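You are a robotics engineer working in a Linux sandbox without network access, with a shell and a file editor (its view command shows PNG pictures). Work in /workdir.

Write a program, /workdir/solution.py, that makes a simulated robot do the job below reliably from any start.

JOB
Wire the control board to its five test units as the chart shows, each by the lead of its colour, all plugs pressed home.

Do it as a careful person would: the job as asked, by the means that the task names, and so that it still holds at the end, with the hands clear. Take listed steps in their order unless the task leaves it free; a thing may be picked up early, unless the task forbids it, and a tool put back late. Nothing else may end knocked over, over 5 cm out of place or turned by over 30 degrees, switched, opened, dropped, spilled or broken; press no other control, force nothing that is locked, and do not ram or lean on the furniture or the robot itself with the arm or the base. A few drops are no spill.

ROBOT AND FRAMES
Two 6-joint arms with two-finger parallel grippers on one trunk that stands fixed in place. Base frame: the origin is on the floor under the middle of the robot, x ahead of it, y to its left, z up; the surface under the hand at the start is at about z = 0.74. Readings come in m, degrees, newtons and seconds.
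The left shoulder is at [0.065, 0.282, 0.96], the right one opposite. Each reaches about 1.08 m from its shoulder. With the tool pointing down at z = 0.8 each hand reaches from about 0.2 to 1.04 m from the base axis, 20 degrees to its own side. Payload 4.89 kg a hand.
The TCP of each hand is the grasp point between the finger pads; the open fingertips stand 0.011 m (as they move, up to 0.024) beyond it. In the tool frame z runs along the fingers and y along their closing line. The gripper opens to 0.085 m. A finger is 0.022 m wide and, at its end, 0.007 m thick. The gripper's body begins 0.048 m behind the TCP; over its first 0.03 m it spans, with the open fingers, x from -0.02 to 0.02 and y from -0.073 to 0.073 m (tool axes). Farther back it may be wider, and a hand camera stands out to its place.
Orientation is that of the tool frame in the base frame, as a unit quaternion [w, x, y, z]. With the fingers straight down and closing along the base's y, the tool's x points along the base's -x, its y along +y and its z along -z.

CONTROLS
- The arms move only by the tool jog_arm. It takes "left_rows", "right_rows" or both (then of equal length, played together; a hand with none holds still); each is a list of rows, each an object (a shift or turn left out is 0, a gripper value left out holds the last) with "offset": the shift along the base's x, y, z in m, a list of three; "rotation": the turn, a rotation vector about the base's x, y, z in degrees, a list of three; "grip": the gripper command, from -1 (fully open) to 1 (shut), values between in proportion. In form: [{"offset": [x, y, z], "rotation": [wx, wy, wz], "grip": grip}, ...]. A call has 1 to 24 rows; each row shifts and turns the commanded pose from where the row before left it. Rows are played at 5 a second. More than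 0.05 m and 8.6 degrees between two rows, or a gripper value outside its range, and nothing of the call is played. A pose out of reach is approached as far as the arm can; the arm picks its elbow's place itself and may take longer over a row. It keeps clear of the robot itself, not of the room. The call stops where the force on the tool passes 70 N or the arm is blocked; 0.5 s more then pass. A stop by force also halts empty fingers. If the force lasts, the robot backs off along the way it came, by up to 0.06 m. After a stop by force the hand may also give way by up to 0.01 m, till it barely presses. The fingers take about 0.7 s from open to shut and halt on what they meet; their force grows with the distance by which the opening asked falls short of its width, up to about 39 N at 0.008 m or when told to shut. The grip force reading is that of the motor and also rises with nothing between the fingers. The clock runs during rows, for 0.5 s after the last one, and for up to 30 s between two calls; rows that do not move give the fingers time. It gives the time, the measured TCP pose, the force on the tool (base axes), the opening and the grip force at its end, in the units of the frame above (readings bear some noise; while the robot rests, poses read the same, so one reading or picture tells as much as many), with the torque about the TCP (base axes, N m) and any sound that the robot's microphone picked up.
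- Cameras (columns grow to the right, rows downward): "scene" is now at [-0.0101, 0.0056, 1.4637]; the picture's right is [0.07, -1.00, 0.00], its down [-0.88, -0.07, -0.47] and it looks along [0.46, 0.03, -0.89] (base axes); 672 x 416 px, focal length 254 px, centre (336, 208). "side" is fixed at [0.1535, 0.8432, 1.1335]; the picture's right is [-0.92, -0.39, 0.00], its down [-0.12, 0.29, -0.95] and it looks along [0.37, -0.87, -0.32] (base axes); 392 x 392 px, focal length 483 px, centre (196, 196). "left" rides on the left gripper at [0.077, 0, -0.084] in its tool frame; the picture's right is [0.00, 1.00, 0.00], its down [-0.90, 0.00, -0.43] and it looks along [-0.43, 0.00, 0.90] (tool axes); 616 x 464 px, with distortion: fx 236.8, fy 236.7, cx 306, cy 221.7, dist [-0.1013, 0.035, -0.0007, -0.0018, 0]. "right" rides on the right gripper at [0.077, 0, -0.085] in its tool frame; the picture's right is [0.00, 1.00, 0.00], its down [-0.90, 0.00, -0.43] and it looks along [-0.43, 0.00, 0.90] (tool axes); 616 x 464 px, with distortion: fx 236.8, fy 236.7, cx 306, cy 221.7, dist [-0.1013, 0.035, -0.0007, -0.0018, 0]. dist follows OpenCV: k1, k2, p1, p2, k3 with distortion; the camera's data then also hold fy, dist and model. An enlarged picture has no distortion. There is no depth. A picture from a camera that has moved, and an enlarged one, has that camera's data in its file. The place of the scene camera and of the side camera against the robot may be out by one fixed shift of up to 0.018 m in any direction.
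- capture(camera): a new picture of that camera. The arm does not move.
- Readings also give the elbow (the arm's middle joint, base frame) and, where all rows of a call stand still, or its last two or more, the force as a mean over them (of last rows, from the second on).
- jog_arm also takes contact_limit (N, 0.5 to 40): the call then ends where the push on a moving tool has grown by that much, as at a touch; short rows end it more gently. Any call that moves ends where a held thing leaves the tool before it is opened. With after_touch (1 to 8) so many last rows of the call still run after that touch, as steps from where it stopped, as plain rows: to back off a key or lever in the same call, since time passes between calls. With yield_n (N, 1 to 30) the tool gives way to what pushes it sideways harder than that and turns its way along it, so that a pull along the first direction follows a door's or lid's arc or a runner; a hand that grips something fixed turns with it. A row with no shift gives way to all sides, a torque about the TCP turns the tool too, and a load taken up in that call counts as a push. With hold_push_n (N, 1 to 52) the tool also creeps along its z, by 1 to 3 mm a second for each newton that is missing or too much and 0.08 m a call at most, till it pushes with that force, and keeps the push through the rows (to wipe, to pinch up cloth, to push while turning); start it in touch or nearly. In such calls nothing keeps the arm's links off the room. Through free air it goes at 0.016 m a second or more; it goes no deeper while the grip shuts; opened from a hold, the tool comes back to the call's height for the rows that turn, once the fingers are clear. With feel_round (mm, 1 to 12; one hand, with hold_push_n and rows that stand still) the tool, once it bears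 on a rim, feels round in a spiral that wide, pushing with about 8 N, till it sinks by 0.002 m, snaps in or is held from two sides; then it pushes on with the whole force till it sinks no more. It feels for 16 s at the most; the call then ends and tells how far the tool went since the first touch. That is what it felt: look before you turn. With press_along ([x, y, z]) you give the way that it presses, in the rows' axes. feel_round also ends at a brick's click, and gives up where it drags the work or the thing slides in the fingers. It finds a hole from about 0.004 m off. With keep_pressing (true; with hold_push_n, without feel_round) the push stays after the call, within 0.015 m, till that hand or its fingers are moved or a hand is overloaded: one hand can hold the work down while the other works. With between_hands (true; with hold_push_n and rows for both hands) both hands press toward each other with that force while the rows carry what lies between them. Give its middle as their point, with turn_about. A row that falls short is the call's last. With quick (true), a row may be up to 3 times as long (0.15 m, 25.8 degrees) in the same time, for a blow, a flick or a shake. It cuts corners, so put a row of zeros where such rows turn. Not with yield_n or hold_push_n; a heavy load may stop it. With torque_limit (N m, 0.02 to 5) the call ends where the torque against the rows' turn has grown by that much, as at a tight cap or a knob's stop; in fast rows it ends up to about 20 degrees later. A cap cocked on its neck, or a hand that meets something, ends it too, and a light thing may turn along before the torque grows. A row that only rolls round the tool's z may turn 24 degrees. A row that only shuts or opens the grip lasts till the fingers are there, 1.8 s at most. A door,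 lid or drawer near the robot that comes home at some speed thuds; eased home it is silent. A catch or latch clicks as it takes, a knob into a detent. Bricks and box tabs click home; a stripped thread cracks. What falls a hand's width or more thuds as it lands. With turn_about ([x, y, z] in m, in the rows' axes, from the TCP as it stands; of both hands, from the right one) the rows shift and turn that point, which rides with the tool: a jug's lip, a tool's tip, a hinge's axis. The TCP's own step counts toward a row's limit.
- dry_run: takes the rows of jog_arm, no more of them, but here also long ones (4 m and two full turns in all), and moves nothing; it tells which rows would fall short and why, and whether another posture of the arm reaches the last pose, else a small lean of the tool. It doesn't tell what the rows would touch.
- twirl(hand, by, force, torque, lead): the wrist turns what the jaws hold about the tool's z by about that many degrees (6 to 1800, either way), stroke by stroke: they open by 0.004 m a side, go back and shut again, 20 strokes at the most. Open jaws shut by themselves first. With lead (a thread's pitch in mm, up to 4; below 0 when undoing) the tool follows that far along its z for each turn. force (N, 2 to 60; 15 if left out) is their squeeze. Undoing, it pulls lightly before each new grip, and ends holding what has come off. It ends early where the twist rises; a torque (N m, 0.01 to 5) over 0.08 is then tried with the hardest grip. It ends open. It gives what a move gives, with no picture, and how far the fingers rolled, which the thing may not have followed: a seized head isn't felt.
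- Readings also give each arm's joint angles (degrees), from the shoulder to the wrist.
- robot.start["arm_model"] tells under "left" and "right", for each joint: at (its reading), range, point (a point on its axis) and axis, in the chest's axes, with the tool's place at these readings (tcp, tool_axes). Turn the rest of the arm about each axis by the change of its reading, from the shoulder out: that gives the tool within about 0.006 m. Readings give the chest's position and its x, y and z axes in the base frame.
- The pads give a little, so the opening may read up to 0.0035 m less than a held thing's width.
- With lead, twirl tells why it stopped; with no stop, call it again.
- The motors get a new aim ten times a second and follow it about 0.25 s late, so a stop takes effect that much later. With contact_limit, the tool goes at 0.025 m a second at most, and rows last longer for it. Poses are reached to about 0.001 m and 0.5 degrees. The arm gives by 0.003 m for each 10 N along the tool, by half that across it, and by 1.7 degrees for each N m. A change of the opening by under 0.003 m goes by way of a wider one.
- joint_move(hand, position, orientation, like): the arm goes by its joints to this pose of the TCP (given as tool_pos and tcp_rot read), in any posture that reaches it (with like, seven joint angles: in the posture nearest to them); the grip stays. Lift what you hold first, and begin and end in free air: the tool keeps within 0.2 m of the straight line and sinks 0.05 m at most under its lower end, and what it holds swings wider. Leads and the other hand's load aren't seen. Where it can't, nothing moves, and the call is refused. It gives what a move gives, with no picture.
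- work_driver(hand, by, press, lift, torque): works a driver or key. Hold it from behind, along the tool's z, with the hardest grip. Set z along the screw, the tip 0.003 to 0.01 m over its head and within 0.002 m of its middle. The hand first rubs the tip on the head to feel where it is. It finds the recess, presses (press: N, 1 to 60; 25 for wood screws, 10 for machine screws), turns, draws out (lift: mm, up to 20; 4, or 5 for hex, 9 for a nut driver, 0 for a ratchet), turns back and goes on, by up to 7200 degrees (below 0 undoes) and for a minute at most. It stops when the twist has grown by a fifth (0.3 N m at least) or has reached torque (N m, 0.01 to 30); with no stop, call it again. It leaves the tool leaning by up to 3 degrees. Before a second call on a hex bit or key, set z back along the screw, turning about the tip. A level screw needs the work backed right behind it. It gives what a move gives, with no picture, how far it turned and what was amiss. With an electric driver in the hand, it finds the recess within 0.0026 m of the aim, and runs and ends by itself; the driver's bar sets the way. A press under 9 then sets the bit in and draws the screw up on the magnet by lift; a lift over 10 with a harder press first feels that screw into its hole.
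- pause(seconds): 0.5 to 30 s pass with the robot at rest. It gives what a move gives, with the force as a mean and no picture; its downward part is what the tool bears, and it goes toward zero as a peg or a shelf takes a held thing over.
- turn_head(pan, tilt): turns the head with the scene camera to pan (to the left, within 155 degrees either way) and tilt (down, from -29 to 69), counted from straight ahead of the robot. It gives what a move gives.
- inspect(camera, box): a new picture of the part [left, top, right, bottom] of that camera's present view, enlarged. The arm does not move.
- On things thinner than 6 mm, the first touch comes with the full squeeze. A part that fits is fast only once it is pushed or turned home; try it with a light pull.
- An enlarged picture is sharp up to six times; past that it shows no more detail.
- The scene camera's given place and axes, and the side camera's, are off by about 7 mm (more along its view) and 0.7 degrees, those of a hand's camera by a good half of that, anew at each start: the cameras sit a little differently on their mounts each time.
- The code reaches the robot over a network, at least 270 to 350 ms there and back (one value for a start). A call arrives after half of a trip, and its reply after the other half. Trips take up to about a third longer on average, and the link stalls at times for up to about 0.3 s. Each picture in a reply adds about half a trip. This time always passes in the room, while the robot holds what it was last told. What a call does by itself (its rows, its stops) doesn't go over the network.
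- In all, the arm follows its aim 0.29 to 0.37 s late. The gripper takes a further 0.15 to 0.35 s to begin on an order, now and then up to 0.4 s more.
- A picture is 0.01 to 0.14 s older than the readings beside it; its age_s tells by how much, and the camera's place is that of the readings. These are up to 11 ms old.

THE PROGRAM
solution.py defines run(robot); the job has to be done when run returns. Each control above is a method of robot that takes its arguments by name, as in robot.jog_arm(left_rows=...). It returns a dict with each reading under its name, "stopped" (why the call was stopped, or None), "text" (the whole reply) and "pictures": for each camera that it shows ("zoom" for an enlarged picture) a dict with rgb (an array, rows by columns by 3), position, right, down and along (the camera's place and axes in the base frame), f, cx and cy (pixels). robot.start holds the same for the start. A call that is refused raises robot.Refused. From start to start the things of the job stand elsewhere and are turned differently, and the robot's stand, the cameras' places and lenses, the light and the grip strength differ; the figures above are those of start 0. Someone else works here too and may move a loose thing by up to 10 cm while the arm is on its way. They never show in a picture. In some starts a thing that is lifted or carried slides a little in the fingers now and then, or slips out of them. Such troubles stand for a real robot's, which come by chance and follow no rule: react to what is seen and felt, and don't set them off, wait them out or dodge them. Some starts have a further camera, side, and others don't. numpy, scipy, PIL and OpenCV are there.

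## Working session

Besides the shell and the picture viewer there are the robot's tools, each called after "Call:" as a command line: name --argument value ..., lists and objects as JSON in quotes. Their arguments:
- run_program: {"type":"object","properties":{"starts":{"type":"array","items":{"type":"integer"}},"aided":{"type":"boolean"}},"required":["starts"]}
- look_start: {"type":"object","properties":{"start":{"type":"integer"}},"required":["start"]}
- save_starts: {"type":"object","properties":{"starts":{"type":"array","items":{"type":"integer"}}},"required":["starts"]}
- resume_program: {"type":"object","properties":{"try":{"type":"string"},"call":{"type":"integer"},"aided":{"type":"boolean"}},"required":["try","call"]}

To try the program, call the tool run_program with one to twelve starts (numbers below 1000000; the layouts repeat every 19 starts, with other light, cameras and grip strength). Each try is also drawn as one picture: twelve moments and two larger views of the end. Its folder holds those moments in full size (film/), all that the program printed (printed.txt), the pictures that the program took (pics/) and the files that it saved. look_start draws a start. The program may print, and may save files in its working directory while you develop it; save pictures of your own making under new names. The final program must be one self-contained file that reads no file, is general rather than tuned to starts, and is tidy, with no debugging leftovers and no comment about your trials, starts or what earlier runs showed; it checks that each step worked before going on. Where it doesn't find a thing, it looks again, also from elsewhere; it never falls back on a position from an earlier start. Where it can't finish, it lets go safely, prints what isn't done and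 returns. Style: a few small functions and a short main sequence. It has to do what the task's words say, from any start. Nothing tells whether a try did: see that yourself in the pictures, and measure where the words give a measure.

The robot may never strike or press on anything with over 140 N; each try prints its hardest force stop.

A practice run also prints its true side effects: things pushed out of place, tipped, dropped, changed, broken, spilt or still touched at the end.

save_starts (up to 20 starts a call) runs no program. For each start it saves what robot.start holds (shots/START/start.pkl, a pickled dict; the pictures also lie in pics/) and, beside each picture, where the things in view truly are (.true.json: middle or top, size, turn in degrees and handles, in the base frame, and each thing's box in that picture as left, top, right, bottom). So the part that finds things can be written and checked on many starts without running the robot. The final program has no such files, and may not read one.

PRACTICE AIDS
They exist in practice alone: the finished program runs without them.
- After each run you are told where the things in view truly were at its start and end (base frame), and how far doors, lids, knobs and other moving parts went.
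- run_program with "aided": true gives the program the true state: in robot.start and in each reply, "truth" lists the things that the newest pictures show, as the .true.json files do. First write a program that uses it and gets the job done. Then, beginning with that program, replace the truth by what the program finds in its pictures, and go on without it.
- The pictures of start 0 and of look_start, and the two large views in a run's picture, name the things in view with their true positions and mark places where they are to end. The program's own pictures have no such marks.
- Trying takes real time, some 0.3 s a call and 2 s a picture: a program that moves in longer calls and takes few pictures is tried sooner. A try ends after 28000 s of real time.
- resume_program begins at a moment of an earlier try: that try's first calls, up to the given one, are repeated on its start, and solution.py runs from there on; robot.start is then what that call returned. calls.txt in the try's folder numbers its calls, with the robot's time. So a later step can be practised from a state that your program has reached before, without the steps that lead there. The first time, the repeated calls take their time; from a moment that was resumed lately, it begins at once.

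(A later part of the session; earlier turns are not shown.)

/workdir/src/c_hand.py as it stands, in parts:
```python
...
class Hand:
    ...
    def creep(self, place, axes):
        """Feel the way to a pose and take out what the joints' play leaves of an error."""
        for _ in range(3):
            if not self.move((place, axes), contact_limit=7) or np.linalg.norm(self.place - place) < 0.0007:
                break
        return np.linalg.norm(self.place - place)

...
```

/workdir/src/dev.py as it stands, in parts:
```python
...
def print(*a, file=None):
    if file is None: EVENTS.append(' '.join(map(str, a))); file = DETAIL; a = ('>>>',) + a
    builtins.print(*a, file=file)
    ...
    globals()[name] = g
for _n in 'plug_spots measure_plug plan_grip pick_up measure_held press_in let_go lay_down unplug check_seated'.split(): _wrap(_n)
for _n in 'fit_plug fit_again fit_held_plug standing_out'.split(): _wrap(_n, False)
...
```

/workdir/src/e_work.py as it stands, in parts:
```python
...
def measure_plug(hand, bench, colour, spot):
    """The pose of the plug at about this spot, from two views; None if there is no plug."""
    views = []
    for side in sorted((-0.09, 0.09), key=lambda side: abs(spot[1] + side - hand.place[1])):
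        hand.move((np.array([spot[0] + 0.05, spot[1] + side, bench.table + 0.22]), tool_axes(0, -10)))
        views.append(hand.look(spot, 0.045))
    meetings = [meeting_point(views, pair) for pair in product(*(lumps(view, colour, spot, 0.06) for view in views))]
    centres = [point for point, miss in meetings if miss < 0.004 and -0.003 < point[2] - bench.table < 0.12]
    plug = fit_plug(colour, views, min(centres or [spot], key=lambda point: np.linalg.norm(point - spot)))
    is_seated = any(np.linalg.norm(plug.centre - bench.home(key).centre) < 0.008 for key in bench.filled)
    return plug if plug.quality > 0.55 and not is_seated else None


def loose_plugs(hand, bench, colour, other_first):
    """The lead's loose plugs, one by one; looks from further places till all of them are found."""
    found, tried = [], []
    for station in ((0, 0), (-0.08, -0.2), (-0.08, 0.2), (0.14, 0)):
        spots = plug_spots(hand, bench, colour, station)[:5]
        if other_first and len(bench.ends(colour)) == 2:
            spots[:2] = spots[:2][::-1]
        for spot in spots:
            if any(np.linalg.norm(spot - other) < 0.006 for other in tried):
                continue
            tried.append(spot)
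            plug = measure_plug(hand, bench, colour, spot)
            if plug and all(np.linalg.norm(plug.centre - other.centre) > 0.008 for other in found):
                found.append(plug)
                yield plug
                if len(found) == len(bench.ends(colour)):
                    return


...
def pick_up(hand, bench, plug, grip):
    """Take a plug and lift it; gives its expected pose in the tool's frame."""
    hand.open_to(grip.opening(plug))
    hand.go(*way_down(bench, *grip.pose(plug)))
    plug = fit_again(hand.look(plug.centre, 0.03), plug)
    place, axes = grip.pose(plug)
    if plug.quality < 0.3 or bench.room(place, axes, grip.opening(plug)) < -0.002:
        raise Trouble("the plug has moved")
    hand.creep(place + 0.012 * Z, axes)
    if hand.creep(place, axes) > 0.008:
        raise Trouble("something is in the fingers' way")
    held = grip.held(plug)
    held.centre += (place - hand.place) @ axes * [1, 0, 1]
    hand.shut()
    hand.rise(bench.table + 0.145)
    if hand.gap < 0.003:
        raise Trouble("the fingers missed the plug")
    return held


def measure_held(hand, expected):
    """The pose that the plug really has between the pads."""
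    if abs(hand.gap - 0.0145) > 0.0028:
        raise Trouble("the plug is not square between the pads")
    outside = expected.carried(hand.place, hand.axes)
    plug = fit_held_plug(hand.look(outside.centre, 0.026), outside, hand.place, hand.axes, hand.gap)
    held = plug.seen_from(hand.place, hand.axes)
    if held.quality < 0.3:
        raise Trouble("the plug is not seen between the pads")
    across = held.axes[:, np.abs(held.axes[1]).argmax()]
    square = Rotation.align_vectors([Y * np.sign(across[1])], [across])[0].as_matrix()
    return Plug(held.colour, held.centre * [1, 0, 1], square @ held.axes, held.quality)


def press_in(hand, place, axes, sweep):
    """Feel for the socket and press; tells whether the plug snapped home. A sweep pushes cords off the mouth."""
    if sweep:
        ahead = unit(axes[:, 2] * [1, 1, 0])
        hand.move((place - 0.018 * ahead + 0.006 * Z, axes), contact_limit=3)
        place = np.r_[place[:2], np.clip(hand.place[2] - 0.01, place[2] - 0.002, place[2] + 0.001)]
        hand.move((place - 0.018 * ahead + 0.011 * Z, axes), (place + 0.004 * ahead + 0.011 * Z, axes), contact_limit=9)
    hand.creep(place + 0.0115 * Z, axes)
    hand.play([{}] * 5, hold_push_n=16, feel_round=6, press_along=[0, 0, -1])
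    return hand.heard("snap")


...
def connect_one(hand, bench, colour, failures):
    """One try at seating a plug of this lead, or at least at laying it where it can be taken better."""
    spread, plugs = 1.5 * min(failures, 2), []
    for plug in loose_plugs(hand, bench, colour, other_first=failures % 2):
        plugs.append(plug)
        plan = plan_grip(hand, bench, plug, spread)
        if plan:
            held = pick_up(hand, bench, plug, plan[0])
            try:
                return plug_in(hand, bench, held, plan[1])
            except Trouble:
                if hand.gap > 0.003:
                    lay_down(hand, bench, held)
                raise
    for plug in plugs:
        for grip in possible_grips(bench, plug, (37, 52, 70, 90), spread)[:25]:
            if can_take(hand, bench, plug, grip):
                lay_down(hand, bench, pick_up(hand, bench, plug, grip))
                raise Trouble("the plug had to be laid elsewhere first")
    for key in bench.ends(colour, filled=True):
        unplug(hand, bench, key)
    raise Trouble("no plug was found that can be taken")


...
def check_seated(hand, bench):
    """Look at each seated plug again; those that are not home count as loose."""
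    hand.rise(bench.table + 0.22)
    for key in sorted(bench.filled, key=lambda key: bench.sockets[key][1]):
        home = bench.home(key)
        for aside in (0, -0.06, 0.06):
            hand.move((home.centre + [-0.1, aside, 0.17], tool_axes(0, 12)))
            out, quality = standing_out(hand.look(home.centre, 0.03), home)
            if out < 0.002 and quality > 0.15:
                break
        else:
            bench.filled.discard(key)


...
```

Call:
run_program --starts '[0,1,2,3,4,5,6,7]' --aided true

```text
start 0: the program ran to its end; ended at 7099 s after 3695 calls; force stops 1, the hardest at 70 N; side effects: none; picture: runs/010_start0/film.png
truly, at the start (base frame, m): brown lead middle [0.309, -0.127, 0.743]; brown plug middle [0.328, -0.02, 0.746], turned -23.0 degrees; brown plug middle [0.372, -0.039, 0.746], turned -23.0 degrees; red lead middle [0.236, -0.12, 0.744]; red plug middle [0.211, -0.014, 0.746], turned 1.0 degrees; red plug middle [0.259, -0.013, 0.747], turned 0.0 degrees; yellow lead middle [0.297, 0.247, 0.743]; yellow plug middle [0.335, 0.322, 0.746], turned -7.0 degrees; yellow plug middle [0.383, 0.316, 0.746], turned -8.0 degrees; white lead middle [0.317, 0.134, 0.743]; white plug middle [0.318, 0.244, 0.746], turned -16.0 degrees; white plug middle [0.364, 0.231, 0.746], turned -16.0 degrees; blue lead middle [0.254, -0.037, 0.743]; blue plug middle [0.229, 0.069, 0.746], turned 0.0 degrees; blue plug middle [0.277, 0.069, 0.746], turned 0.0 degrees; wiring chart middle [0.68, -0.045, 0.873], turned -95.0 degrees
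truly, at the end (base frame, m): brown lead middle [0.461, 0.158, 0.835]; brown plug middle [0.449, 0.17, 0.789], turned 89.0 degrees; brown plug middle [0.45, 0.084, 0.788], turned -90.0 degrees; red lead middle [0.443, 0.088, 0.81]; red plug middle [0.471, -0.045, 0.784], turned -76.0 degrees; red plug middle [0.45, 0.247, 0.79], turned 90.0 degrees; yellow lead middle [0.481, -0.021, 0.795]; yellow plug middle [0.449, 0.052, 0.789], turned 90.0 degrees; yellow plug middle [0.45, -0.119, 0.788], turned -91.0 degrees; white lead middle [0.38, -0.19, 0.788]; white plug middle [0.45, -0.18, 0.788], turned 89.0 degrees; white plug middle [0.253, -0.169, 0.746], turned -105.0 degrees; blue lead middle [0.446, -0.11, 0.811]; blue plug middle [0.45, -0.013, 0.79], turned -90.0 degrees; blue plug middle [0.448, -0.239, 0.793], turned -89.0 degrees; frame wheel middle [0.39, 0.43, 0.769], turned -90.0 degrees
t=7098.5 calls=3695 white: fingers missed the plug; white: fingers missed the plug; white lead: no plug was found that can be taken; white lead: something is in the fingers' way; white lead: no plug was found that can be taken; white: plug had to be laid elsewhere first; white: plug did not go in; white: plug has moved; yellow lead: no plug was found that can be taken; yellow: plug did not go in; yellow: plug did not go in; brown: plug has moved; brown lead: something is in the fingers' way; brown: plug has moved; brown: fingers missed the plug; brown: plug has moved; brown: plug has moved; brown lead: no plug was found that can be taken; brown lead: something is in the fingers' way; red: fingers missed the plug; red: plug had to be laid elsewhere first; red: plug has moved; red: plug has moved; red: plug had to be laid elsewhere first; red: plug had to be laid elsewhere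 first; red: plug did not go in; red:

start 1: the program ran to its end; ended at 5403 s after 2767 calls; force stops 0; side effects: none; picture: runs/010_start1/film.png
truly, at the start (base frame, m): brown lead middle [0.331, -0.167, 0.743]; brown plug middle [0.316, -0.059, 0.747], turned -5.0 degrees; brown plug middle [0.364, -0.063, 0.746], turned -5.0 degrees; red lead middle [0.262, -0.297, 0.743]; red plug middle [0.242, -0.19, 0.746], turned -2.0 degrees; red plug middle [0.29, -0.192, 0.746], turned -2.0 degrees; yellow lead middle [0.343, 0.221, 0.743]; yellow plug middle [0.294, 0.318, 0.746], turned 14.0 degrees; yellow plug middle [0.341, 0.329, 0.746], turned 14.0 degrees; white lead middle [0.351, 0.065, 0.743]; white plug middle [0.316, 0.167, 0.746], turned 6.0 degrees; white plug middle [0.364, 0.172, 0.746], turned 6.0 degrees; blue lead middle [0.3, -0.039, 0.743]; blue plug middle [0.23, 0.044, 0.746], turned 27.0 degrees; blue plug middle [0.273, 0.066, 0.746], turned 27.0 degrees; wiring chart middle [0.723, -0.03, 0.873], turned -80.0 degrees
truly, at the end (base frame, m): brown lead middle [0.413, -0.144, 0.771]; brown plug middle [0.407, -0.048, 0.753], turned -151.0 degrees; brown plug middle [0.384, -0.04, 0.747], turned -174.0 degrees; red lead middle [0.425, 0.145, 0.834]; red plug middle [0.449, 0.02, 0.788], turned 90.0 degrees; red plug middle [0.45, 0.249, 0.789], turned 91.0 degrees; yellow lead middle [0.461, -0.038, 0.819]; yellow plug middle [0.449, -0.12, 0.789], turned 90.0 degrees; yellow plug middle [0.45, 0.052, 0.789], turned -91.0 degrees; white lead middle [0.484, -0.099, 0.807]; white plug middle [0.45, -0.179, 0.789], turned 90.0 degrees; white plug middle [0.399, -0.021, 0.754], turned -13.0 degrees; blue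 lead middle [0.45, -0.122, 0.815]; blue plug middle [0.45, -0.24, 0.788], turned 90.0 degrees; blue plug middle [0.451, -0.012, 0.788], turned -89.0 degrees; frame wheel middle [0.39, 0.43, 0.769], turned -90.0 degrees
t=5402.6 calls=2767 white: plug has moved; brown lead: no plug was found that can be taken; brown lead: no plug was found that can be taken; brown lead: no plug was found that can be taken; brown lead: no plug was found that can be taken; brown lead: no plug was found that can be taken; brown lead: no plug was found that can be taken; brown lead: no plug was found that can be taken; brown lead: no plug was found that can be taken; red: plug had to be laid elsewhere first; red: plug did not go in; red: plug had to be laid elsewhere first; red: plug had to be laid elsewhere first; red: plug had to be laid elsewhere first; red: plug had to be laid elsewhere first; red: plug had to be laid elsewhere first; red: plug had to be laid elsewhere first; white lead: no plug was found that can be taken; white lead: no plug was found that can be taken; white lead: no plug was found that can be taken; white lead: no plug

start 2: the program ran to its end; ended at 5285 s after 2682 calls; force stops 4, the hardest at 76 N; side effects: none; picture: runs/010_start2/film.png
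truly, at the start (base frame, m): brown lead middle [0.38, -0.091, 0.743]; brown plug middle [0.329, 0.003, 0.746], turned 19.0 degrees; brown plug middle [0.374, 0.019, 0.746], turned 19.0 degrees; red lead middle [0.286, -0.166, 0.743]; red plug middle [0.24, -0.067, 0.746], turned 12.0 degrees; red plug middle [0.287, -0.057, 0.746], turned 12.0 degrees; yellow lead middle [0.374, 0.276, 0.743]; yellow plug middle [0.366, 0.384, 0.746], turned -9.0 degrees; yellow plug middle [0.414, 0.377, 0.746], turned -9.0 degrees; white lead middle [0.366, 0.116, 0.743]; white plug middle [0.325, 0.206, 0.746], turned 26.0 degrees; white plug middle [0.368, 0.228, 0.746], turned 26.0 degrees; blue lead middle [0.223, 0.024, 0.743]; blue plug middle [0.243, 0.13, 0.746], turned -24.0 degrees; blue plug middle [0.287, 0.111, 0.746], turned -24.0 degrees; wiring chart middle [0.711, -0.004, 0.873], turned -98.0 degrees
truly, at the end (base frame, m): brown lead middle [0.437, 0.119, 0.816]; brown plug middle [0.45, 0.133, 0.789], turned 89.0 degrees; brown plug middle [0.45, 0.22, 0.788], turned 89.0 degrees; red lead middle [0.374, 0.107, 0.775]; red plug middle [0.45, 0.07, 0.789], turned 90.0 degrees; red plug middle [0.262, 0.085, 0.75], turned -161.0 degrees; yellow lead middle [0.461, 0.02, 0.801]; yellow plug middle [0.45, 0.102, 0.788], turned -88.0 degrees; yellow plug middle [0.45, -0.07, 0.788], turned 93.0 degrees; white lead middle [0.432, -0.087, 0.803]; white plug middle [0.45, -0.13, 0.788], turned 88.0 degrees; white plug middle [0.449, 0.005, 0.789], turned -91.0 degrees; blue lead middle [0.47, -0.072, 0.862]; blue plug middle [0.449, 0.037, 0.789], turned -90.0 degrees; blue plug middle [0.45, -0.19, 0.788], turned 92.0 degrees; frame wheel middle [0.39, 0.48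, 0.769], turned -90.0 degrees
t=5285.1 calls=2682 white: plug had to be laid elsewhere first; white: plug is not square between the pads; white: plug had to be laid elsewhere first; white: plug has moved; white: plug has moved; white: plug had to be laid elsewhere first; blue lead: something is in the fingers' way; blue: plug has moved; blue: plug has moved; blue: plug has moved; blue: plug had to be laid elsewhere first; yellow lead: no plug was found that can be taken; yellow: plug has moved; brown: plug has moved; brown: plug has moved; brown: plug has moved; brown: plug has moved; brown: plug has moved; brown: plug has moved; brown: plug has moved; brown: plug has moved; red: plug had to be laid elsewhere first; red: plug did not go in; red: plug has moved; red: plug had to be laid elsewhere first; red: plug had to be laid elsewhere first; red: plug had to be laid elsewhere first; red: plug had to be laid elsewhere first; red: plug

start 3: the program ran to its end; ended at 2632 s after 1563 calls; force stops 0; side effects: none; picture: runs/010_start3/film.png
truly, at the start (base frame, m): brown lead middle [0.373, -0.162, 0.743]; brown plug middle [0.375, -0.053, 0.746], turned -14.0 degrees; brown plug middle [0.422, -0.065, 0.746], turned -15.0 degrees; red lead middle [0.304, -0.255, 0.743]; red plug middle [0.286, -0.147, 0.746], turned -4.0 degrees; red plug middle [0.334, -0.15, 0.747], turned -4.0 degrees; yellow lead middle [0.279, 0.205, 0.743]; yellow plug middle [0.297, 0.312, 0.746], turned -22.0 degrees; yellow plug middle [0.341, 0.294, 0.746], turned -22.0 degrees; white lead middle [0.426, 0.163, 0.743]; white plug middle [0.385, 0.262, 0.746], turned 14.0 degrees; white plug middle [0.432, 0.273, 0.746], turned 14.0 degrees; blue lead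 middle [0.32, -0.067, 0.743]; blue plug middle [0.296, 0.009, 0.746], turned 35.0 degrees; blue plug middle [0.335, 0.036, 0.746], turned 35.0 degrees; spares carton middle [0.405, -0.4, 0.75], turned -85.0 degrees
truly, at the end (base frame, m): brown lead middle [0.427, 0.118, 0.778]; brown plug middle [0.5, 0.085, 0.789], turned -90.0 degrees; brown plug middle [0.304, 0.055, 0.748], turned -38.0 degrees; red lead middle [0.499, 0.134, 0.856]; red plug middle [0.5, 0.02, 0.788], turned 89.0 degrees; red plug middle [0.5, 0.25, 0.789], turned -91.0 degrees; yellow lead middle [0.495, -0.048, 0.799]; yellow plug middle [0.499, -0.12, 0.789], turned 90.0 degrees; yellow plug middle [0.501, 0.052, 0.789], turned -90.0 degrees; white lead middle [0.55, -0.116, 0.827]; white plug middle [0.5, -0.179, 0.789], turned 90.0 degrees; white plug middle [0.5, -0.044, 0.788], turned -91.0 degrees; blue lead middle [0.44, -0.201, 0.794]; blue plug middle [0.355, -0.222, 0.746], turned 56.0 degrees; blue plug middle [0.499, -0.24, 0.789], turned 91.0 degrees; frame wheel middle [0.44, 0.43, 0.769], turned -90.0 degrees
t=2632.3 calls=1563 white: plug had to be laid elsewhere first; yellow: plug had to be laid elsewhere first; yellow: plug has moved; brown lead: no plug was found that can be taken; brown lead: something is in the fingers' way; brown: plug did not go in; brown lead: something is in the fingers' way; brown: plug has moved; brown: plug had to be laid elsewhere first; brown: plug had to be laid elsewhere first; brown: plug had to be laid elsewhere first; red: plug had to be laid elsewhere first; blue lead: no plug was found that can be taken; blue: hand did not get through (None); blue: fingers missed the plug; blue: hand did not get through (stopped in row 12 (left hand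): the arm was blocked (forearm on something outside); the commanded pose is now the measured one); blue: plug did not go in; blue: plug had to be laid elsewhere first; blue: plug did not go in; blue: plug did not go in; brown: plug had to be l

start 4: the program ran to its end; ended at 3114 s after 1670 calls; force stops 0; side effects: none; picture: runs/010_start4/film.png
truly, at the start (base frame, m): brown lead middle [0.397, -0.177, 0.743]; brown plug middle [0.374, -0.071, 0.746], turned -1.0 degrees; brown plug middle [0.422, -0.072, 0.746], turned -1.0 degrees; red lead middle [0.361, -0.286, 0.743]; red plug middle [0.301, -0.196, 0.746], turned 21.0 degrees; red plug middle [0.345, -0.179, 0.747], turned 21.0 degrees; yellow lead middle [0.406, 0.169, 0.743]; yellow plug middle [0.332, 0.249, 0.746], turned 30.0 degrees; yellow plug middle [0.374, 0.273, 0.746], turned 30.0 degrees; white lead middle [0.335, 0.048, 0.743]; white plug middle [0.312, 0.154, 0.746], turned -1.0 degrees; white plug middle [0.36, 0.153, 0.746], turned -1.0 degrees; blue lead middle [0.322, -0.097, 0.743]; blue plug middle [0.295, -0.006, 0.746], turned 24.0 degrees; blue plug middle [0.339, 0.013, 0.747], turned 24.0 degrees; thumb bolt middle [0.525, 0.38, 0.763], turned -90.0 degrees
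truly, at the end (base frame, m): brown lead middle [0.342, -0.07, 0.756]; brown plug middle [0.439, 0.055, 0.749], turned 94.0 degrees; brown plug middle [0.223, -0.124, 0.728], turned 146.0 degrees; red lead middle [0.434, 0.108, 0.777]; red plug middle [0.382, 0.022, 0.756], turned 35.0 degrees; red plug middle [0.5, 0.199, 0.789], turned 89.0 degrees; yellow lead middle [0.422, -0.127, 0.785]; yellow plug middle [0.288, -0.184, 0.749], turned -143.0 degrees; yellow plug middle [0.5, -0.17, 0.788], turned -89.0 degrees; white lead middle [0.469, -0.159, 0.793]; white plug middle [0.5, -0.229, 0.789], turned 90.0 degrees; white plug middle [0.5, -0.094, 0.789], turned -91.0 degrees; blue lead middle [0.399, -0.022, 0.752]; blue plug middle [0.43, 0.118, 0.747], turned -104.0 degrees; blue plug middle [0.453, -0.083, 0.753], turned 25.0 degrees; frame wheel middle [0.44, 0.38, 0.769], turned -90.0 degrees
t=3113.4 calls=1670 blue: plug has moved; blue: plug has moved; blue: plug had to be laid elsewhere first; blue: plug has moved; blue: plug is not square between the pads; blue lead: no plug was found that can be taken; blue: plug has moved; blue: fingers missed the plug; yellow lead: no plug was found that can be taken; brown lead: no plug was found that can be taken; red: plug has moved; red: plug has moved; red: plug had to be laid elsewhere first; blue lead: no plug was found that can be taken; blue lead: no plug was found that can be taken; blue lead: no plug was found that can be taken; blue lead: no plug was found that can be taken; blue lead: no plug was found that can be taken; blue lead: no plug was found that can be taken; blue lead: no plug was found that can be taken; blue lead: no plug was found that can be taken; red: plug had to be laid elsewhere first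; red: plug had to be laid elsewhere fir

start 5: the program ran to its end; ended at 4324 s after 2438 calls; force stops 0; side effects: none; picture: runs/010_start5/film.png
truly, at the start (base frame, m): brown lead middle [0.371, -0.19, 0.743]; brown plug middle [0.336, -0.087, 0.746], turned 6.0 degrees; brown plug middle [0.383, -0.082, 0.746], turned 6.0 degrees; red lead middle [0.221, -0.266, 0.743]; red plug middle [0.217, -0.157, 0.747], turned -11.0 degrees; red plug middle [0.264, -0.166, 0.747], turned -11.0 degrees; yellow lead middle [0.29, 0.21, 0.743]; yellow plug middle [0.291, 0.318, 0.746], turned -13.0 degrees; yellow plug middle [0.337, 0.308, 0.746], turned -13.0 degrees; white lead middle [0.375, 0.064, 0.743]; white plug middle [0.331, 0.159, 0.746], turned 18.0 degrees; white plug middle [0.377, 0.174, 0.746], turned 18.0 degrees; blue lead middle [0.25, -0.096, 0.743]; blue plug middle [0.241, -0.002, 0.746], turned -26.0 degrees; blue plug middle [0.284, -0.023, 0.746], turned -26.0 degrees; thumb bolt middle [0.475, 0.43, 0.763], turned -90.0 degrees
truly, at the end (base frame, m): brown lead middle [0.411, 0.105, 0.784]; brown plug middle [0.419, 0.123, 0.755], turned 68.0 degrees; brown plug middle [0.395, 0.073, 0.757], turned 143.0 degrees; red lead middle [0.44, 0.112, 0.809]; red plug middle [0.45, 0.25, 0.788], turned -90.0 degrees; red plug middle [0.449, 0.019, 0.789], turned 90.0 degrees; yellow lead middle [0.434, -0.03, 0.821]; yellow plug middle [0.45, 0.051, 0.788], turned -90.0 degrees; yellow plug middle [0.45, -0.119, 0.788], turned -91.0 degrees; white lead middle [0.432, -0.144, 0.798]; white plug middle [0.45, -0.044, 0.788], turned 90.0 degrees; white plug middle [0.45, -0.18, 0.789], turned 89.0 degrees; blue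 lead middle [0.475, -0.124, 0.864]; blue plug middle [0.45, -0.239, 0.788], turned 91.0 degrees; blue plug middle [0.449, -0.013, 0.789], turned 89.0 degrees; frame wheel middle [0.39, 0.43, 0.769], turned -90.0 degrees
t=4323.4 calls=2438 white lead: no plug was found that can be taken; white lead: no plug was found that can be taken; white: plug is not seen between the pads; blue lead: something is in the fingers' way; blue: fingers missed the plug; yellow lead: no plug was found that can be taken; yellow: plug had to be laid elsewhere first; yellow: plug did not go in; yellow: plug did not go in; yellow: plug has moved; yellow: plug did not go in; yellow: plug did not go in; yellow: plug did not go in; brown: plug did not go in; brown: plug did not go in; brown: plug did not go in; brown lead: no plug was found that can be taken; brown: plug did not go in; brown lead: no plug was found that can be taken; brown: plug did not go in; brown: plug did not go in; red: plug did not go in; red: plug had to be laid elsewhere first; red: plug has moved; red: plug had to be laid elsewhere first; red: plug had to be laid elsewhere

start 6: the program ran to its end; ended at 2453 s after 1324 calls; force stops 0; side effects: none; picture: runs/010_start6/film.png
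truly, at the start (base frame, m): brown lead middle [0.367, -0.144, 0.743]; brown plug middle [0.335, -0.04, 0.746], turned 5.0 degrees; brown plug middle [0.383, -0.037, 0.747], turned 5.0 degrees; red lead middle [0.265, -0.309, 0.743]; red plug middle [0.243, -0.202, 0.746], turned -2.0 degrees; red plug middle [0.291, -0.204, 0.746], turned -2.0 degrees; yellow lead middle [0.308, 0.218, 0.743]; yellow plug middle [0.277, 0.322, 0.746], turned 4.0 degrees; yellow plug middle [0.325, 0.325, 0.746], turned 4.0 degrees; white lead middle [0.366, 0.001, 0.743]; white plug middle [0.323, 0.1, 0.746], turned 11.0 degrees; white plug middle [0.37, 0.109, 0.746], turned 11.0 degrees; blue lead middle [0.237, -0.059, 0.743]; blue plug middle [0.208, 0.046, 0.746], turned 2.0 degrees; blue plug middle [0.256, 0.048, 0.746], turned 2.0 degrees; wiring chart middle [0.67, -0.013, 0.873], turned -82.0 degrees
truly, at the end (base frame, m): brown lead middle [0.46, 0.104, 0.818]; brown plug middle [0.448, 0.17, 0.789], turned -89.0 degrees; brown plug middle [0.449, 0.085, 0.789], turned 90.0 degrees; red lead middle [0.434, -0.071, 0.805]; red plug middle [0.449, 0.02, 0.789], turned 91.0 degrees; red plug middle [0.31, -0.136, 0.747], turned -59.0 degrees; yellow lead middle [0.462, -0.063, 0.827]; yellow plug middle [0.45, 0.051, 0.789], turned -90.0 degrees; yellow plug middle [0.45, -0.119, 0.788], turned 91.0 degrees; white lead middle [0.422, -0.114, 0.794]; white plug middle [0.45, -0.044, 0.788], turned 89.0 degrees; white plug middle [0.45, -0.181, 0.789], turned -90.0 degrees; blue lead middle [0.432, -0.146, 0.815]; blue plug middle [0.449, -0.012, 0.789], turned 90.0 degrees; blue plug middle [0.45, -0.24, 0.788], turned 91.0 degrees; frame wheel middle [0.39,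 0.43, 0.769], turned -90.0 degrees
t=2453.0 calls=1324 white lead: no plug was found that can be taken; blue lead: something is in the fingers' way; blue: plug has moved; blue: plug has moved; blue: plug has moved; blue: plug has moved; blue: plug has moved; blue: plug has moved; blue: plug has moved; yellow lead: no plug was found that can be taken; yellow: plug has moved; yellow: plug did not go in; brown: plug has moved; brown: plug did not go in; brown: plug has moved; brown: plug has moved; brown: plug has moved; brown: plug has moved; brown: plug has moved; brown: plug has moved; red: plug has moved; red: plug has moved; red: plug has moved; red: plug has moved; red: plug has moved; red: plug has moved; red: plug has moved; red: plug has moved; blue: plug has moved; blue: plug has moved; blue: plug has moved; blue: plug has moved; blue: plug had to be laid elsewhere first; brown: plug did not go in; red: plug has moved; red: plug has m

start 7: the program ran to its end; ended at 2074 s after 1209 calls; force stops 0; side effects: none; picture: runs/010_start7/film.png
truly, at the start (base frame, m): brown lead middle [0.332, -0.148, 0.743]; brown plug middle [0.326, -0.04, 0.746], turned -10.0 degrees; brown plug middle [0.374, -0.048, 0.746], turned -10.0 degrees; red lead middle [0.232, -0.279, 0.743]; red plug middle [0.221, -0.171, 0.746], turned -7.0 degrees; red plug middle [0.269, -0.176, 0.746], turned -7.0 degrees; yellow lead middle [0.312, 0.193, 0.743]; yellow plug middle [0.297, 0.299, 0.746], turned -1.0 degrees; yellow plug middle [0.345, 0.298, 0.746], turned -1.0 degrees; white lead middle [0.353, 0.062, 0.743]; white plug middle [0.343, 0.17, 0.746], turned -8.0 degrees; white plug middle [0.391, 0.164, 0.746], turned -8.0 degrees; blue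 lead middle [0.224, -0.008, 0.743]; blue plug middle [0.248, 0.094, 0.746], turned -29.0 degrees; blue plug middle [0.292, 0.079, 0.746], turned -28.0 degrees; wiring chart middle [0.703, 0.035, 0.873], turned -93.0 degrees
truly, at the end (base frame, m): brown lead middle [0.477, 0.137, 0.876]; brown plug middle [0.449, 0.085, 0.789], turned 91.0 degrees; brown plug middle [0.449, 0.17, 0.788], turned 90.0 degrees; red lead middle [0.428, 0.124, 0.842]; red plug middle [0.45, 0.02, 0.788], turned 92.0 degrees; red plug middle [0.45, 0.25, 0.789], turned -91.0 degrees; yellow lead middle [0.431, -0.046, 0.797]; yellow plug middle [0.45, 0.052, 0.788], turned 89.0 degrees; yellow plug middle [0.45, -0.119, 0.789], turned -91.0 degrees; white lead middle [0.441, -0.141, 0.811]; white plug middle [0.449, -0.044, 0.788], turned 90.0 degrees; white plug middle [0.449, -0.18, 0.789], turned -89.0 degrees; blue lead middle [0.461, -0.11, 0.814]; blue plug middle [0.449, -0.238, 0.791], turned -91.0 degrees; blue plug middle [0.45, -0.013, 0.789], turned -90.0 degrees; frame wheel middle [0.39, 0.43, 0.769], turned -90.0 degrees
t=2073.5 calls=1209 blue lead: something is in the fingers' way; yellow lead: no plug was found that can be taken; yellow lead: no plug was found that can be taken; yellow: plug had to be laid elsewhere first; yellow: plug did not go in; yellow: plug did not go in; red: plug had to be laid elsewhere first; blue lead: no plug was found that can be taken; blue: plug did not go in; white lead: no plug was found that can be taken; white: plug did not go in; Not plugged in: blue unit
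```

```bash
cd /workdir; cat > ev.py <<'E'
import sys,re
# condensed event list: python3 ev.py RUN [from to]
run=sys.argv[1]; a=int(sys.argv[2]) if len(sys.argv)>2 else 0; b=int(sys.argv[3]) if len(sys.argv)>3 else 10**9
n=0; out=[]; pic=0; t=0
for l in open(f'runs/{run}/detail.txt'):
    l=l.rstrip()
    m=re.match(r'  #(\d+) (.*)',l)
    if m:
        n=int(m[1]); r=m[2]
        if r.startswith('pic'): pic=int(r.split()[1])
        if not a<=n<=b: continue
        h=re.search(r'heard: (.*)',r)
        if h: out.append(f'<{h[1]}#{n}>')
        if 'stopped in' in r and 'feel_round' not in r and 'contact_limit' not in r: out.append(f'<STOP#{n} {r[r.index("stopped in"):][:90]}>')
        continue
    if not a<=n<=b: continue
    l=re.sub(r' cpu [\d.]+','',l); l=re.sub(r'(\d\.\d{3})\d',r'\1',l); l=re.sub(r' +',' ',l).replace('[ ','[').replace('. ',' ').replace('.]',']').replace('0.','.')
    if l.startswith('= plug_spots'): out.append(f'\n#{n} p{pic} spots {l.count("[")}')
    elif l.startswith('= fit_plug'): out.append(f'| fit p{pic}'+l[10:])
    elif l.startswith('= plan_grip'): out.append('|'+l[11:].replace("'",''))
    elif l.startswith('= fit_again'): out.append(f'| again p{pic} '+l[l.index(' q'):])
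    elif l.startswith('= fit_held'): out.append(f'| held p{pic} '+l[l.index(' q'):])
    elif l.startswith('= press_in'): out.append('in:'+l.split()[2])
    elif l.startswith('= standing'): out.append(f'p{pic}'+l[14:40])
    elif l.startswith(('>>>','lay_down','unplug','check_seated')): out.append(l[:60] if l[0]=='>' else l.split()[0].upper())
print(' '.join(out))
E
python3 ev.py 010_start7 0 620
```

```text
#31 p13 spots 15 | fit p15 white[.055 -.027 .690][137 80 38] q-.47 ERR [-287.7 -197.3 -55.5] dtilt -80 | fit p17 white[.111 -.086 .753][-93 80 -1] q-.68 ERR [-231.1 -256.3 7.4] dtilt -80 | fit p19 white[.171 -.053 .843][90 5 6] q.34 ERR [-172 -223 97.7] dtilt -5 | fit p21 white[.179 -.258 .748][88 25 -4] q-.20 ERR [-163.5 -428.5 2.7] dtilt -25 | fit p23 white[.172 .065 .829][81 32 -10] q.09 ERR [-17.4 -104.5 83.2] dtilt -32 
#54 p25 spots 8 | fit p27 white[.178 -.240 .752][88 28 -8] q-.17 ERR [-164.4 -41.8 6.5] dtilt -28 | fit p29 white[.172 .104 .828][78 29 -16] q.09 ERR [-17.6 -65.1 82.1] dtilt -29 | fit p31 white[.173 -.137 .827][79 42 -13] q.06 ERR [-169.5 -307.7 81.3] dtilt -42 | fit p33 white[.187 -.127 .833][93 51 7] q.10 ERR [-156 -297.8 87.7] dtilt -51 | fit p35 white[.271 -.164 .753][85 76 3] q-.06 ERR [-71.6 -334 7.7] dtilt -76 
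#78 p37 spots 12 | fit p39 white[.171 .179 .835][90 -15 -15] q.10 ERR [-171.1 9.4 89.9] dtilt -15 | fit p41 white[.170 -.082 .846][-92 -14 -2] q.03 ERR [-172.8 -252.2 10.5] dtilt -14 | fit p43 white[.172 .218 .831][90 -5 74] q.14 ERR [-17.7 48 85.9] dtilt -5 | fit p45 white[.248 .094 .746][60 -3 2] q.33 ERR [-94.1 -76 .3] dtilt -3 
#98 p47 spots 9 | fit p49 white[.303 .091 .738][-55 83 -27] q-.05 ERR [-39.9 -78.3 -7.3] dtilt -83 | fit p51 white[.328 -.019 .756][-59 79 39] q.07 ERR [-14.5 -189.4 1.7] dtilt -79 | fit p53 white[.343 .171 .745 ][83 -3 5] q.91 ERR [.5 1.2 -1 ] dtilt -3 | (Grip(0,0,37,.002), (white, unit))  | again p54  q1.03 ERR [.1 1.5 -1 ] dtilt -2 | held p55  q1.00 ERR [1 .1 -4.5] dtilt 1 <snap stopped in row 5 (left hand): it sank and bears again, or is held from two sides; the commanded pose is now the measured one#130> in:True 
#136 p57 spots 14 | fit p59 white[.086 -.031 .738][-114 81 -26] q-.58 ERR [-295.1 -77 -7.6] dtilt -81 | fit p61 white[.091 -.088 .736][114 81 10] q-.55 ERR [-29.2 -134 -9.6] dtilt -81 | fit p63 white[.091 -.004 .732][110 81 21] q-.51 ERR [-29.6 -5.2 -13.1] dtilt -81 | fit p65 white[.171 -.064 .829 ][-90 37 -1] q.10 ERR [-21.3 -11.3 83 ] dtilt -37 | fit p67 white[.178 -.26 .753 ][87 28 -6] q-.18 ERR [-27.2 -80 -36 ] dtilt 58 
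#160 p69 spots 12 | fit p71 white[.178 -.244 .748][87 11 -12] q-.18 ERR [-27.5 -64.6 -4.5] dtilt 75 | fit p73 white[.171 .104 .833][89 12 -15] q.20 ERR [-21.6 58.7 87.8] dtilt -12 | fit p75 white[.186 -.126 .832][95 49 7] q.08 ERR [-262.3 53.2 43.6] dtilt 37 | fit p77 white[.382 .044 .752][98 6 -87] q.74 ERR [.1 -1.6 6.5] dtilt -6 | (Grip(270,-8,44,.002), (white, port))  | again p78  q1.17 ERR [-.3 -.4 6.4] dtilt -1 | held p79  q.61 ERR [.4 1.4 1.3] dtilt 2 <snap stopped in row 5 (left hand): it sank and bears again, or is held from two sides; the commanded pose is now the measured one#195> in:True 
#201 p81 spots 3 | fit p83 blue[.249 .094 .746][61 1 2] q1.16 ERR [1 0 .6] dtilt -1 | (Grip(0,0,44,.005), (blue, unit))  | again p84  q1.26 ERR [.7 .2 .6] dtilt -2 >>> blue lead: something is in the fingers' way 
#223 p86 spots 3 | fit p88 blue[.293 .079 .747][61 1 3] q1.11 ERR [1 .7 1.1] dtilt -1 | (Grip(0,0,31,.005), (blue, unit))  | again p89  q1.22 ERR [.6 .9 1.2] dtilt -1 | held p90  q1.02 ERR [-1.2 .7 1.3] dtilt -0 <snap stopped in row 5 (left hand): it sank and bears again, or is held from two sides; the commanded pose is now the measured one#246> in:True 
#252 p92 spots 6 | fit p94 blue[.291 -.166 .746][139 -1 -89] q.95 ERR [.6 .5 -.6] dtilt 0 | (Grip(270,-8,44,.002), (blue, port))  | again p95  q1.10 ERR [.1 .8 -.6] dtilt 1 | held p96  q.96 ERR [.1 -.2 -3.9] dtilt 2 <snap stopped in row 5 (left hand): it sank and bears again, or is held from two sides; the commanded pose is now the measured one#276> in:True 
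#282 p98 spots 3 | fit p100 yellow[.297 .299 .747][89 0 3] q1.10 ERR [.2 .6 1.2] dtilt -0 | (Grip(0,0,37,.005), (yellow, unit))  | again p101  q1.06 ERR [-.6 .5 1.2] dtilt -0 | held p102  q1.05 ERR [.2 -.1 -3.1] dtilt 2 in:False | held p103  q.98 ERR [.6 -.8 -4.5] dtilt 2 <snap stopped in row 5 (left hand): it sank and bears again, or is held from two sides; the commanded pose is now the measured one#315> in:True 
#321 p105 spots 2 | fit p107 yellow[.400 .071 .746][91 0 4] q.99 ERR [1.2 .5 .5] dtilt -0 | None  UNPLUG <pop#332> LAY_DOWN <thud#337> >>> yellow lead: no plug was found that can be taken 
#340 p109 spots 3 | fit p111 yellow[.308 -.267 .748][-47 -11 -63] q.87 ERR [1 -1.7 .2] dtilt -10 | None  | fit p113 yellow[.308 -.267 .748][-48 -11 -69] q.85 ERR [1.2 -1.6 .9] dtilt -10 | fit p115 yellow[.485 .003 .783 ][-90 22 6] q.32 ERR [203.7 21.4 35 ] dtilt -18 
#367 p117 spots 2 
#370 p119 spots 2 
#373 p121 spots 2 >>> yellow lead: no plug was found that can be taken 
#385 p123 spots 3 | fit p125 yellow[.284 -.207 .742 ][18 -6 8] q1.31 ERR [2.4 -.6 -6 ] dtilt -2 | None  | fit p127 yellow[.307 -.266 .754][-48 -9 -69] q.89 ERR [.6 -.8 6.2] dtilt -8 | None  | again p128  q1.30 ERR [.7 .4 6.3] dtilt -0 LAY_DOWN >>> yellow lead: the plug had to be laid elsewhere first 
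#447 p130 spots 3 | fit p132 yellow[.280 -.211 .749][120 -7 -1] q.96 ERR [.6 -.7 1.9] dtilt -13 | (Grip(0,-8,52,.005), (yellow, unit))  | again p133  q1.28 ERR [-.1 -.3 1.8] dtilt -16 | held p134  q1.16 ERR [-.9 -.3 -1.1] dtilt 13 in:False | held p135  q1.16 ERR [0 -.1 -2.7] dtilt 14 in:False | held p136  q1.21 ERR [1.3 .2 -5.4] dtilt 15 LAY_DOWN >>> yellow lead: the plug did not go in 
#500 p138 spots 2 | fit p140 yellow[.263 -.103 .747][129 -3 42] q.88 ERR [-.5 -.3 -1.1] dtilt -3 | (Grip(0,-32,44,.002), (yellow, unit))  | again p141  q1.04 ERR [-.7 .1 -.6] dtilt -2 | held p142  q1.08 ERR [.7 .1 -2.9] dtilt 1 <snap stopped in row 5 (left hand): it sank and bears again, or is held from two sides; the commanded pose is now the measured one#526> in:True 
#532 p144 spots 2 | fit p146 yellow[.269 -.313 .748][-174 -1 -88] q.75 ERR [-.3 -.7 1.2] dtilt -4 | (Grip(270,0,44,.006), (yellow, port))  | again p147  q1.11 ERR [-.2 -.4 1.4] dtilt -4 | held p148  q.85 ERR [.8 .7 -.1] dtilt 1 LAY_DOWN >>> yellow lead: the plug did not go in 
#559 p150 spots 1 | fit p152 yellow[.263 -.137 .747][165 -3 69] q.84 ERR [.1 .4 -.1] dtilt -3 | (Grip(270,8,44,.002), (yellow, port))  | again p153  q1.17 ERR [-.4 0 -.1] dtilt -3 | held p154  q.89 ERR [.1 -.4 -2 ] dtilt 1 <snap stopped in row 5 (left hand): it sank and bears again, or is held from two sides; the commanded pose is now the measured one#581> in:True 
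#587 p156 spots 3 | fit p158 brown[.326 -.040 .747][82 1 1] q1.22 ERR [.5 .3 1.3] dtilt -1 | (Grip(180,0,37,.006), (brown, port))  | again p159  q1.31 ERR [-0 .5 1.2] dtilt -0 | held p160  q1.21 ERR [.4 -.3 -4.9] dtilt 3 <snap stopped in row 5 (left hand): it sank and bears again, or is held from two sides; the commanded pose is now the measured one#611> in:True 
#617 p162 spots 2
```

```bash
cd /workdir; python3 - <<'E'
s=open('ev.py').read()
s=s.replace("""h=re.search(r'heard: (.*)',r)
        if h: out.append(f'<{h[1]}#{n}>')""","""h=re.search(r'heard: (.*?)( stopped|$)',r)
        if h and h[1]!='snap': out.append(f'<{h[1]}#{n}>')""")
s=s.replace("""elif l.startswith('= fit_plug'): out.append(f'| fit p{pic}'+l[10:])""","""elif l.startswith('= fit_plug'):
        q=float(re.search(r' q(-?[\\d.]+)',l)[1]); e=re.search(r'ERR \\[(.*?)\\]',l); e=max(abs(float(x)) for x in e[1].split()) if e else 99
        out.append('x' if q<0.55 and e>12 else f'| p{pic}'+l[10:l.index(' q')]+f' q{q} e{e:.0f}')""")
s=s.replace(""".replace('0.','.')""",""); s=s.replace("""l=re.sub(r' +',' ',l)""","""l=re.sub(r'(?<!\\d)0\\.(?=\\d)','.',l); l=re.sub(r' +',' ',l)""")
s=s.replace("""out.append(f'| again p{pic} '+l[l.index(' q'):])""","""out.append(f'| ag{pic}'+re.sub(r' ERR.*','',l[l.index(' q'):]))""")
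s=s.replace("""out.append(f'| held p{pic} '+l[l.index(' q'):])""","""out.append(f'| held{pic}'+l[l.index(' q'):].replace(' ERR ','').replace(' dtilt ','t'))""")
s=s.replace("""out.append(f'\\n#{n} p{pic} spots {l.count("[")}')""","""out.append(f'\\n#{n}')""")
s=s.replace("""out.append(l[:60] if l[0]=='>' else""","""out.append('>>'+l.split(': ')[-1][:34] if l[0]=='>' else""")
s=s.replace("""out.append('|'+l[11:].replace("'",''))""","""out.append(re.sub(r"Grip|'| |\\(\\w+,(?= [pu])",'',l[11:].replace("'",'')).replace('(','').replace(')',''))""")
open('ev.py','w').write(s)
E
python3 ev.py 010_start6 0 760 | cut -c1-420
```

```text
#31 x x x x x 
#55 x x x | p33 white[.322 .100 .747][101 1 6] q0.95 e1 180,-8,37,.005,unit | ag34 q1.12 | held35 q.96[.9 .3 -4 ]t2 in:True 
#97 x x x x x 
#120 x x x | p57 white[.385 .063 .748][99 -0 -52] q0.72 e0 None UNPLUG <pop#144> LAY_DOWN >>no plug was found that can be take 
#153 x x x x x 
#177 x x x x 
#197 x x x x 
#217 | p93 white[.278 -.227 .748][84 -0 4] q0.67 e2 0,-8,44,.005,unit | ag94 q.88 | held95 q.64[-.5 .1 .7]t10 in:False | held96 q.55[-3.6 .4 -2.7]t-13 in:True 
#266 x x x | p106 white[.223 -.184 .750][-85 -19 -67] q0.38 e1 x 
#290 x x | p116 white[.222 -.183 .751][96 21 77] q0.84 e0 270,8,37,.011,port | ag117 q.95 | held118 q.59[.2 -.4 -2.5]t0 in:True 
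#327 | p122 blue[.207 .045 .746][92 0 2] q1.11 e1 0,8,44,.002,unit | ag123 q1.23 >>something is in the fingers' way 
#358 | p127 blue[.255 .047 .746][93 -0 3] q1.13 e1 0,0,31,.003,unit | ag128 q1.24 | held129 q1.10[-.8 -.1 -.3]t1 in:True 
#386 | p133 blue[.31 -.173 .747][137 -1 90] q1.04 e0 None | ag134 q1.18 >>the plug has moved 
#398 | p138 blue[.310 -.173 .747][137 0 89] q1.03 e0 None | ag139 q1.21 >>the plug has moved 
#410 | p143 blue[.31 -.173 .746][137 1 88] q0.99 e0 270,-8,44,.002,port | ag144 q1.16 >>the plug has moved 
#423 | p148 blue[.309 -.173 .747][137 -1 89] q1.04 e0 None | ag149 q1.23 >>the plug has moved 
#435 | p153 blue[.31 -.173 .746][138 -2 -88] q1.04 e0 None | ag154 q1.20 >>the plug has moved 
#447 | p158 blue[.31 -.173 .747][137 1 89] q1.02 e0 None | ag159 q1.19 >>the plug has moved 
#459 | p163 blue[.310 -.173 .747][137 0 89] q1.05 e1 None | ag164 q1.18 >>the plug has moved 
#471 | p168 yellow[.276 .322 .746][94 0 4] q1.06 e1 180,0,37,.003,unit | ag169 q1.09 | held170 q1.08[.8 .8 -4.1]t2 in:True 
#501 | p174 yellow[.387 .101 .747][99 1 5] q1.07 e1 None UNPLUG <pop#513> LAY_DOWN >>no plug was found that can be take 
#521 | p178 yellow[.285 -.244 .749][-116 13 1] q1.05 e1 0,0,37,.008,unit | ag179 q1.11 | held180 q.99[.6 .2 -4.3]t0 in:True 
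#550 | p184 yellow[.323 -.123 .747][-138 -1 -2] q1.07 e1 0,8,52,.003,port | ag185 q1.34 >>the plug has moved 
#563 | p189 yellow[.323 -.123 .747 ][-139 -1 -8] q1.06 e1 0,16,52,.002,port | ag190 q1.26 | held191 q1.17[.8 -.2 -4.3]t10 LAY_DOWN >>the plug did not go in 
#589 | p195 yellow[.268 -.12 .745][-141 -3 6] q1.06 e2 0,0,44,.002,port | ag196 q1.24 | held197 q1.13[-.1 .3 -1.3]t1 in:True 
#617 | p201 brown[.331 -.059 .746][95 1 1] q1.26 e1 0,0,37,.003,port | ag202 q1.32 >>the plug has moved 
#630 | p206 brown[.353 -.069 .746][104 0 -1] q1.17 e0 0,-8,52,.002,port | ag207 q1.51 | held208 q1.30[1 .7 -6.3]t14 LAY_DOWN >>the plug did not go in 
#656 | p212 brown[.262 .114 .747][159 1 0] q1.25 e2 180,-8,44,.003,port | ag213 q1.48 | held214 q1.29[.2 .4 -2.2]t2 in:True 
#684 | p218 brown[.351 -.100 .748][-120 4 -3] q1.28 e1 0,8,52,.003,unit | ag219 q1.57 >>the plug has moved 
#697 | p223 brown[.351 -.100 .748][-120 4 -3] q1.21 e1 0,8,52,.003,unit | ag224 q1.53 >>the plug has moved 
#710 | p228 brown[.351 -.101 .747][-120 3 -2] q1.23 e1 0,8,52,.002,unit | ag229 q1.62 >>the plug has moved 
#723 | p233 brown[.350 -.100 .748][-120 4 -3] q1.23 e1 0,8,52,.003,unit | ag234 q1.58 >>the plug has moved 
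#736 | p238 brown[.351 -.100 .748][-120 4 -3] q1.26 e1 180,8,52,.003,unit | ag239 q1.55 >>the plug has moved 
#749 | p243 brown[.351 -.100 .747][-120 4 -3] q1.26 e1 0,8,52,.003,unit | ag244 q1.58 >>the plug has moved
```

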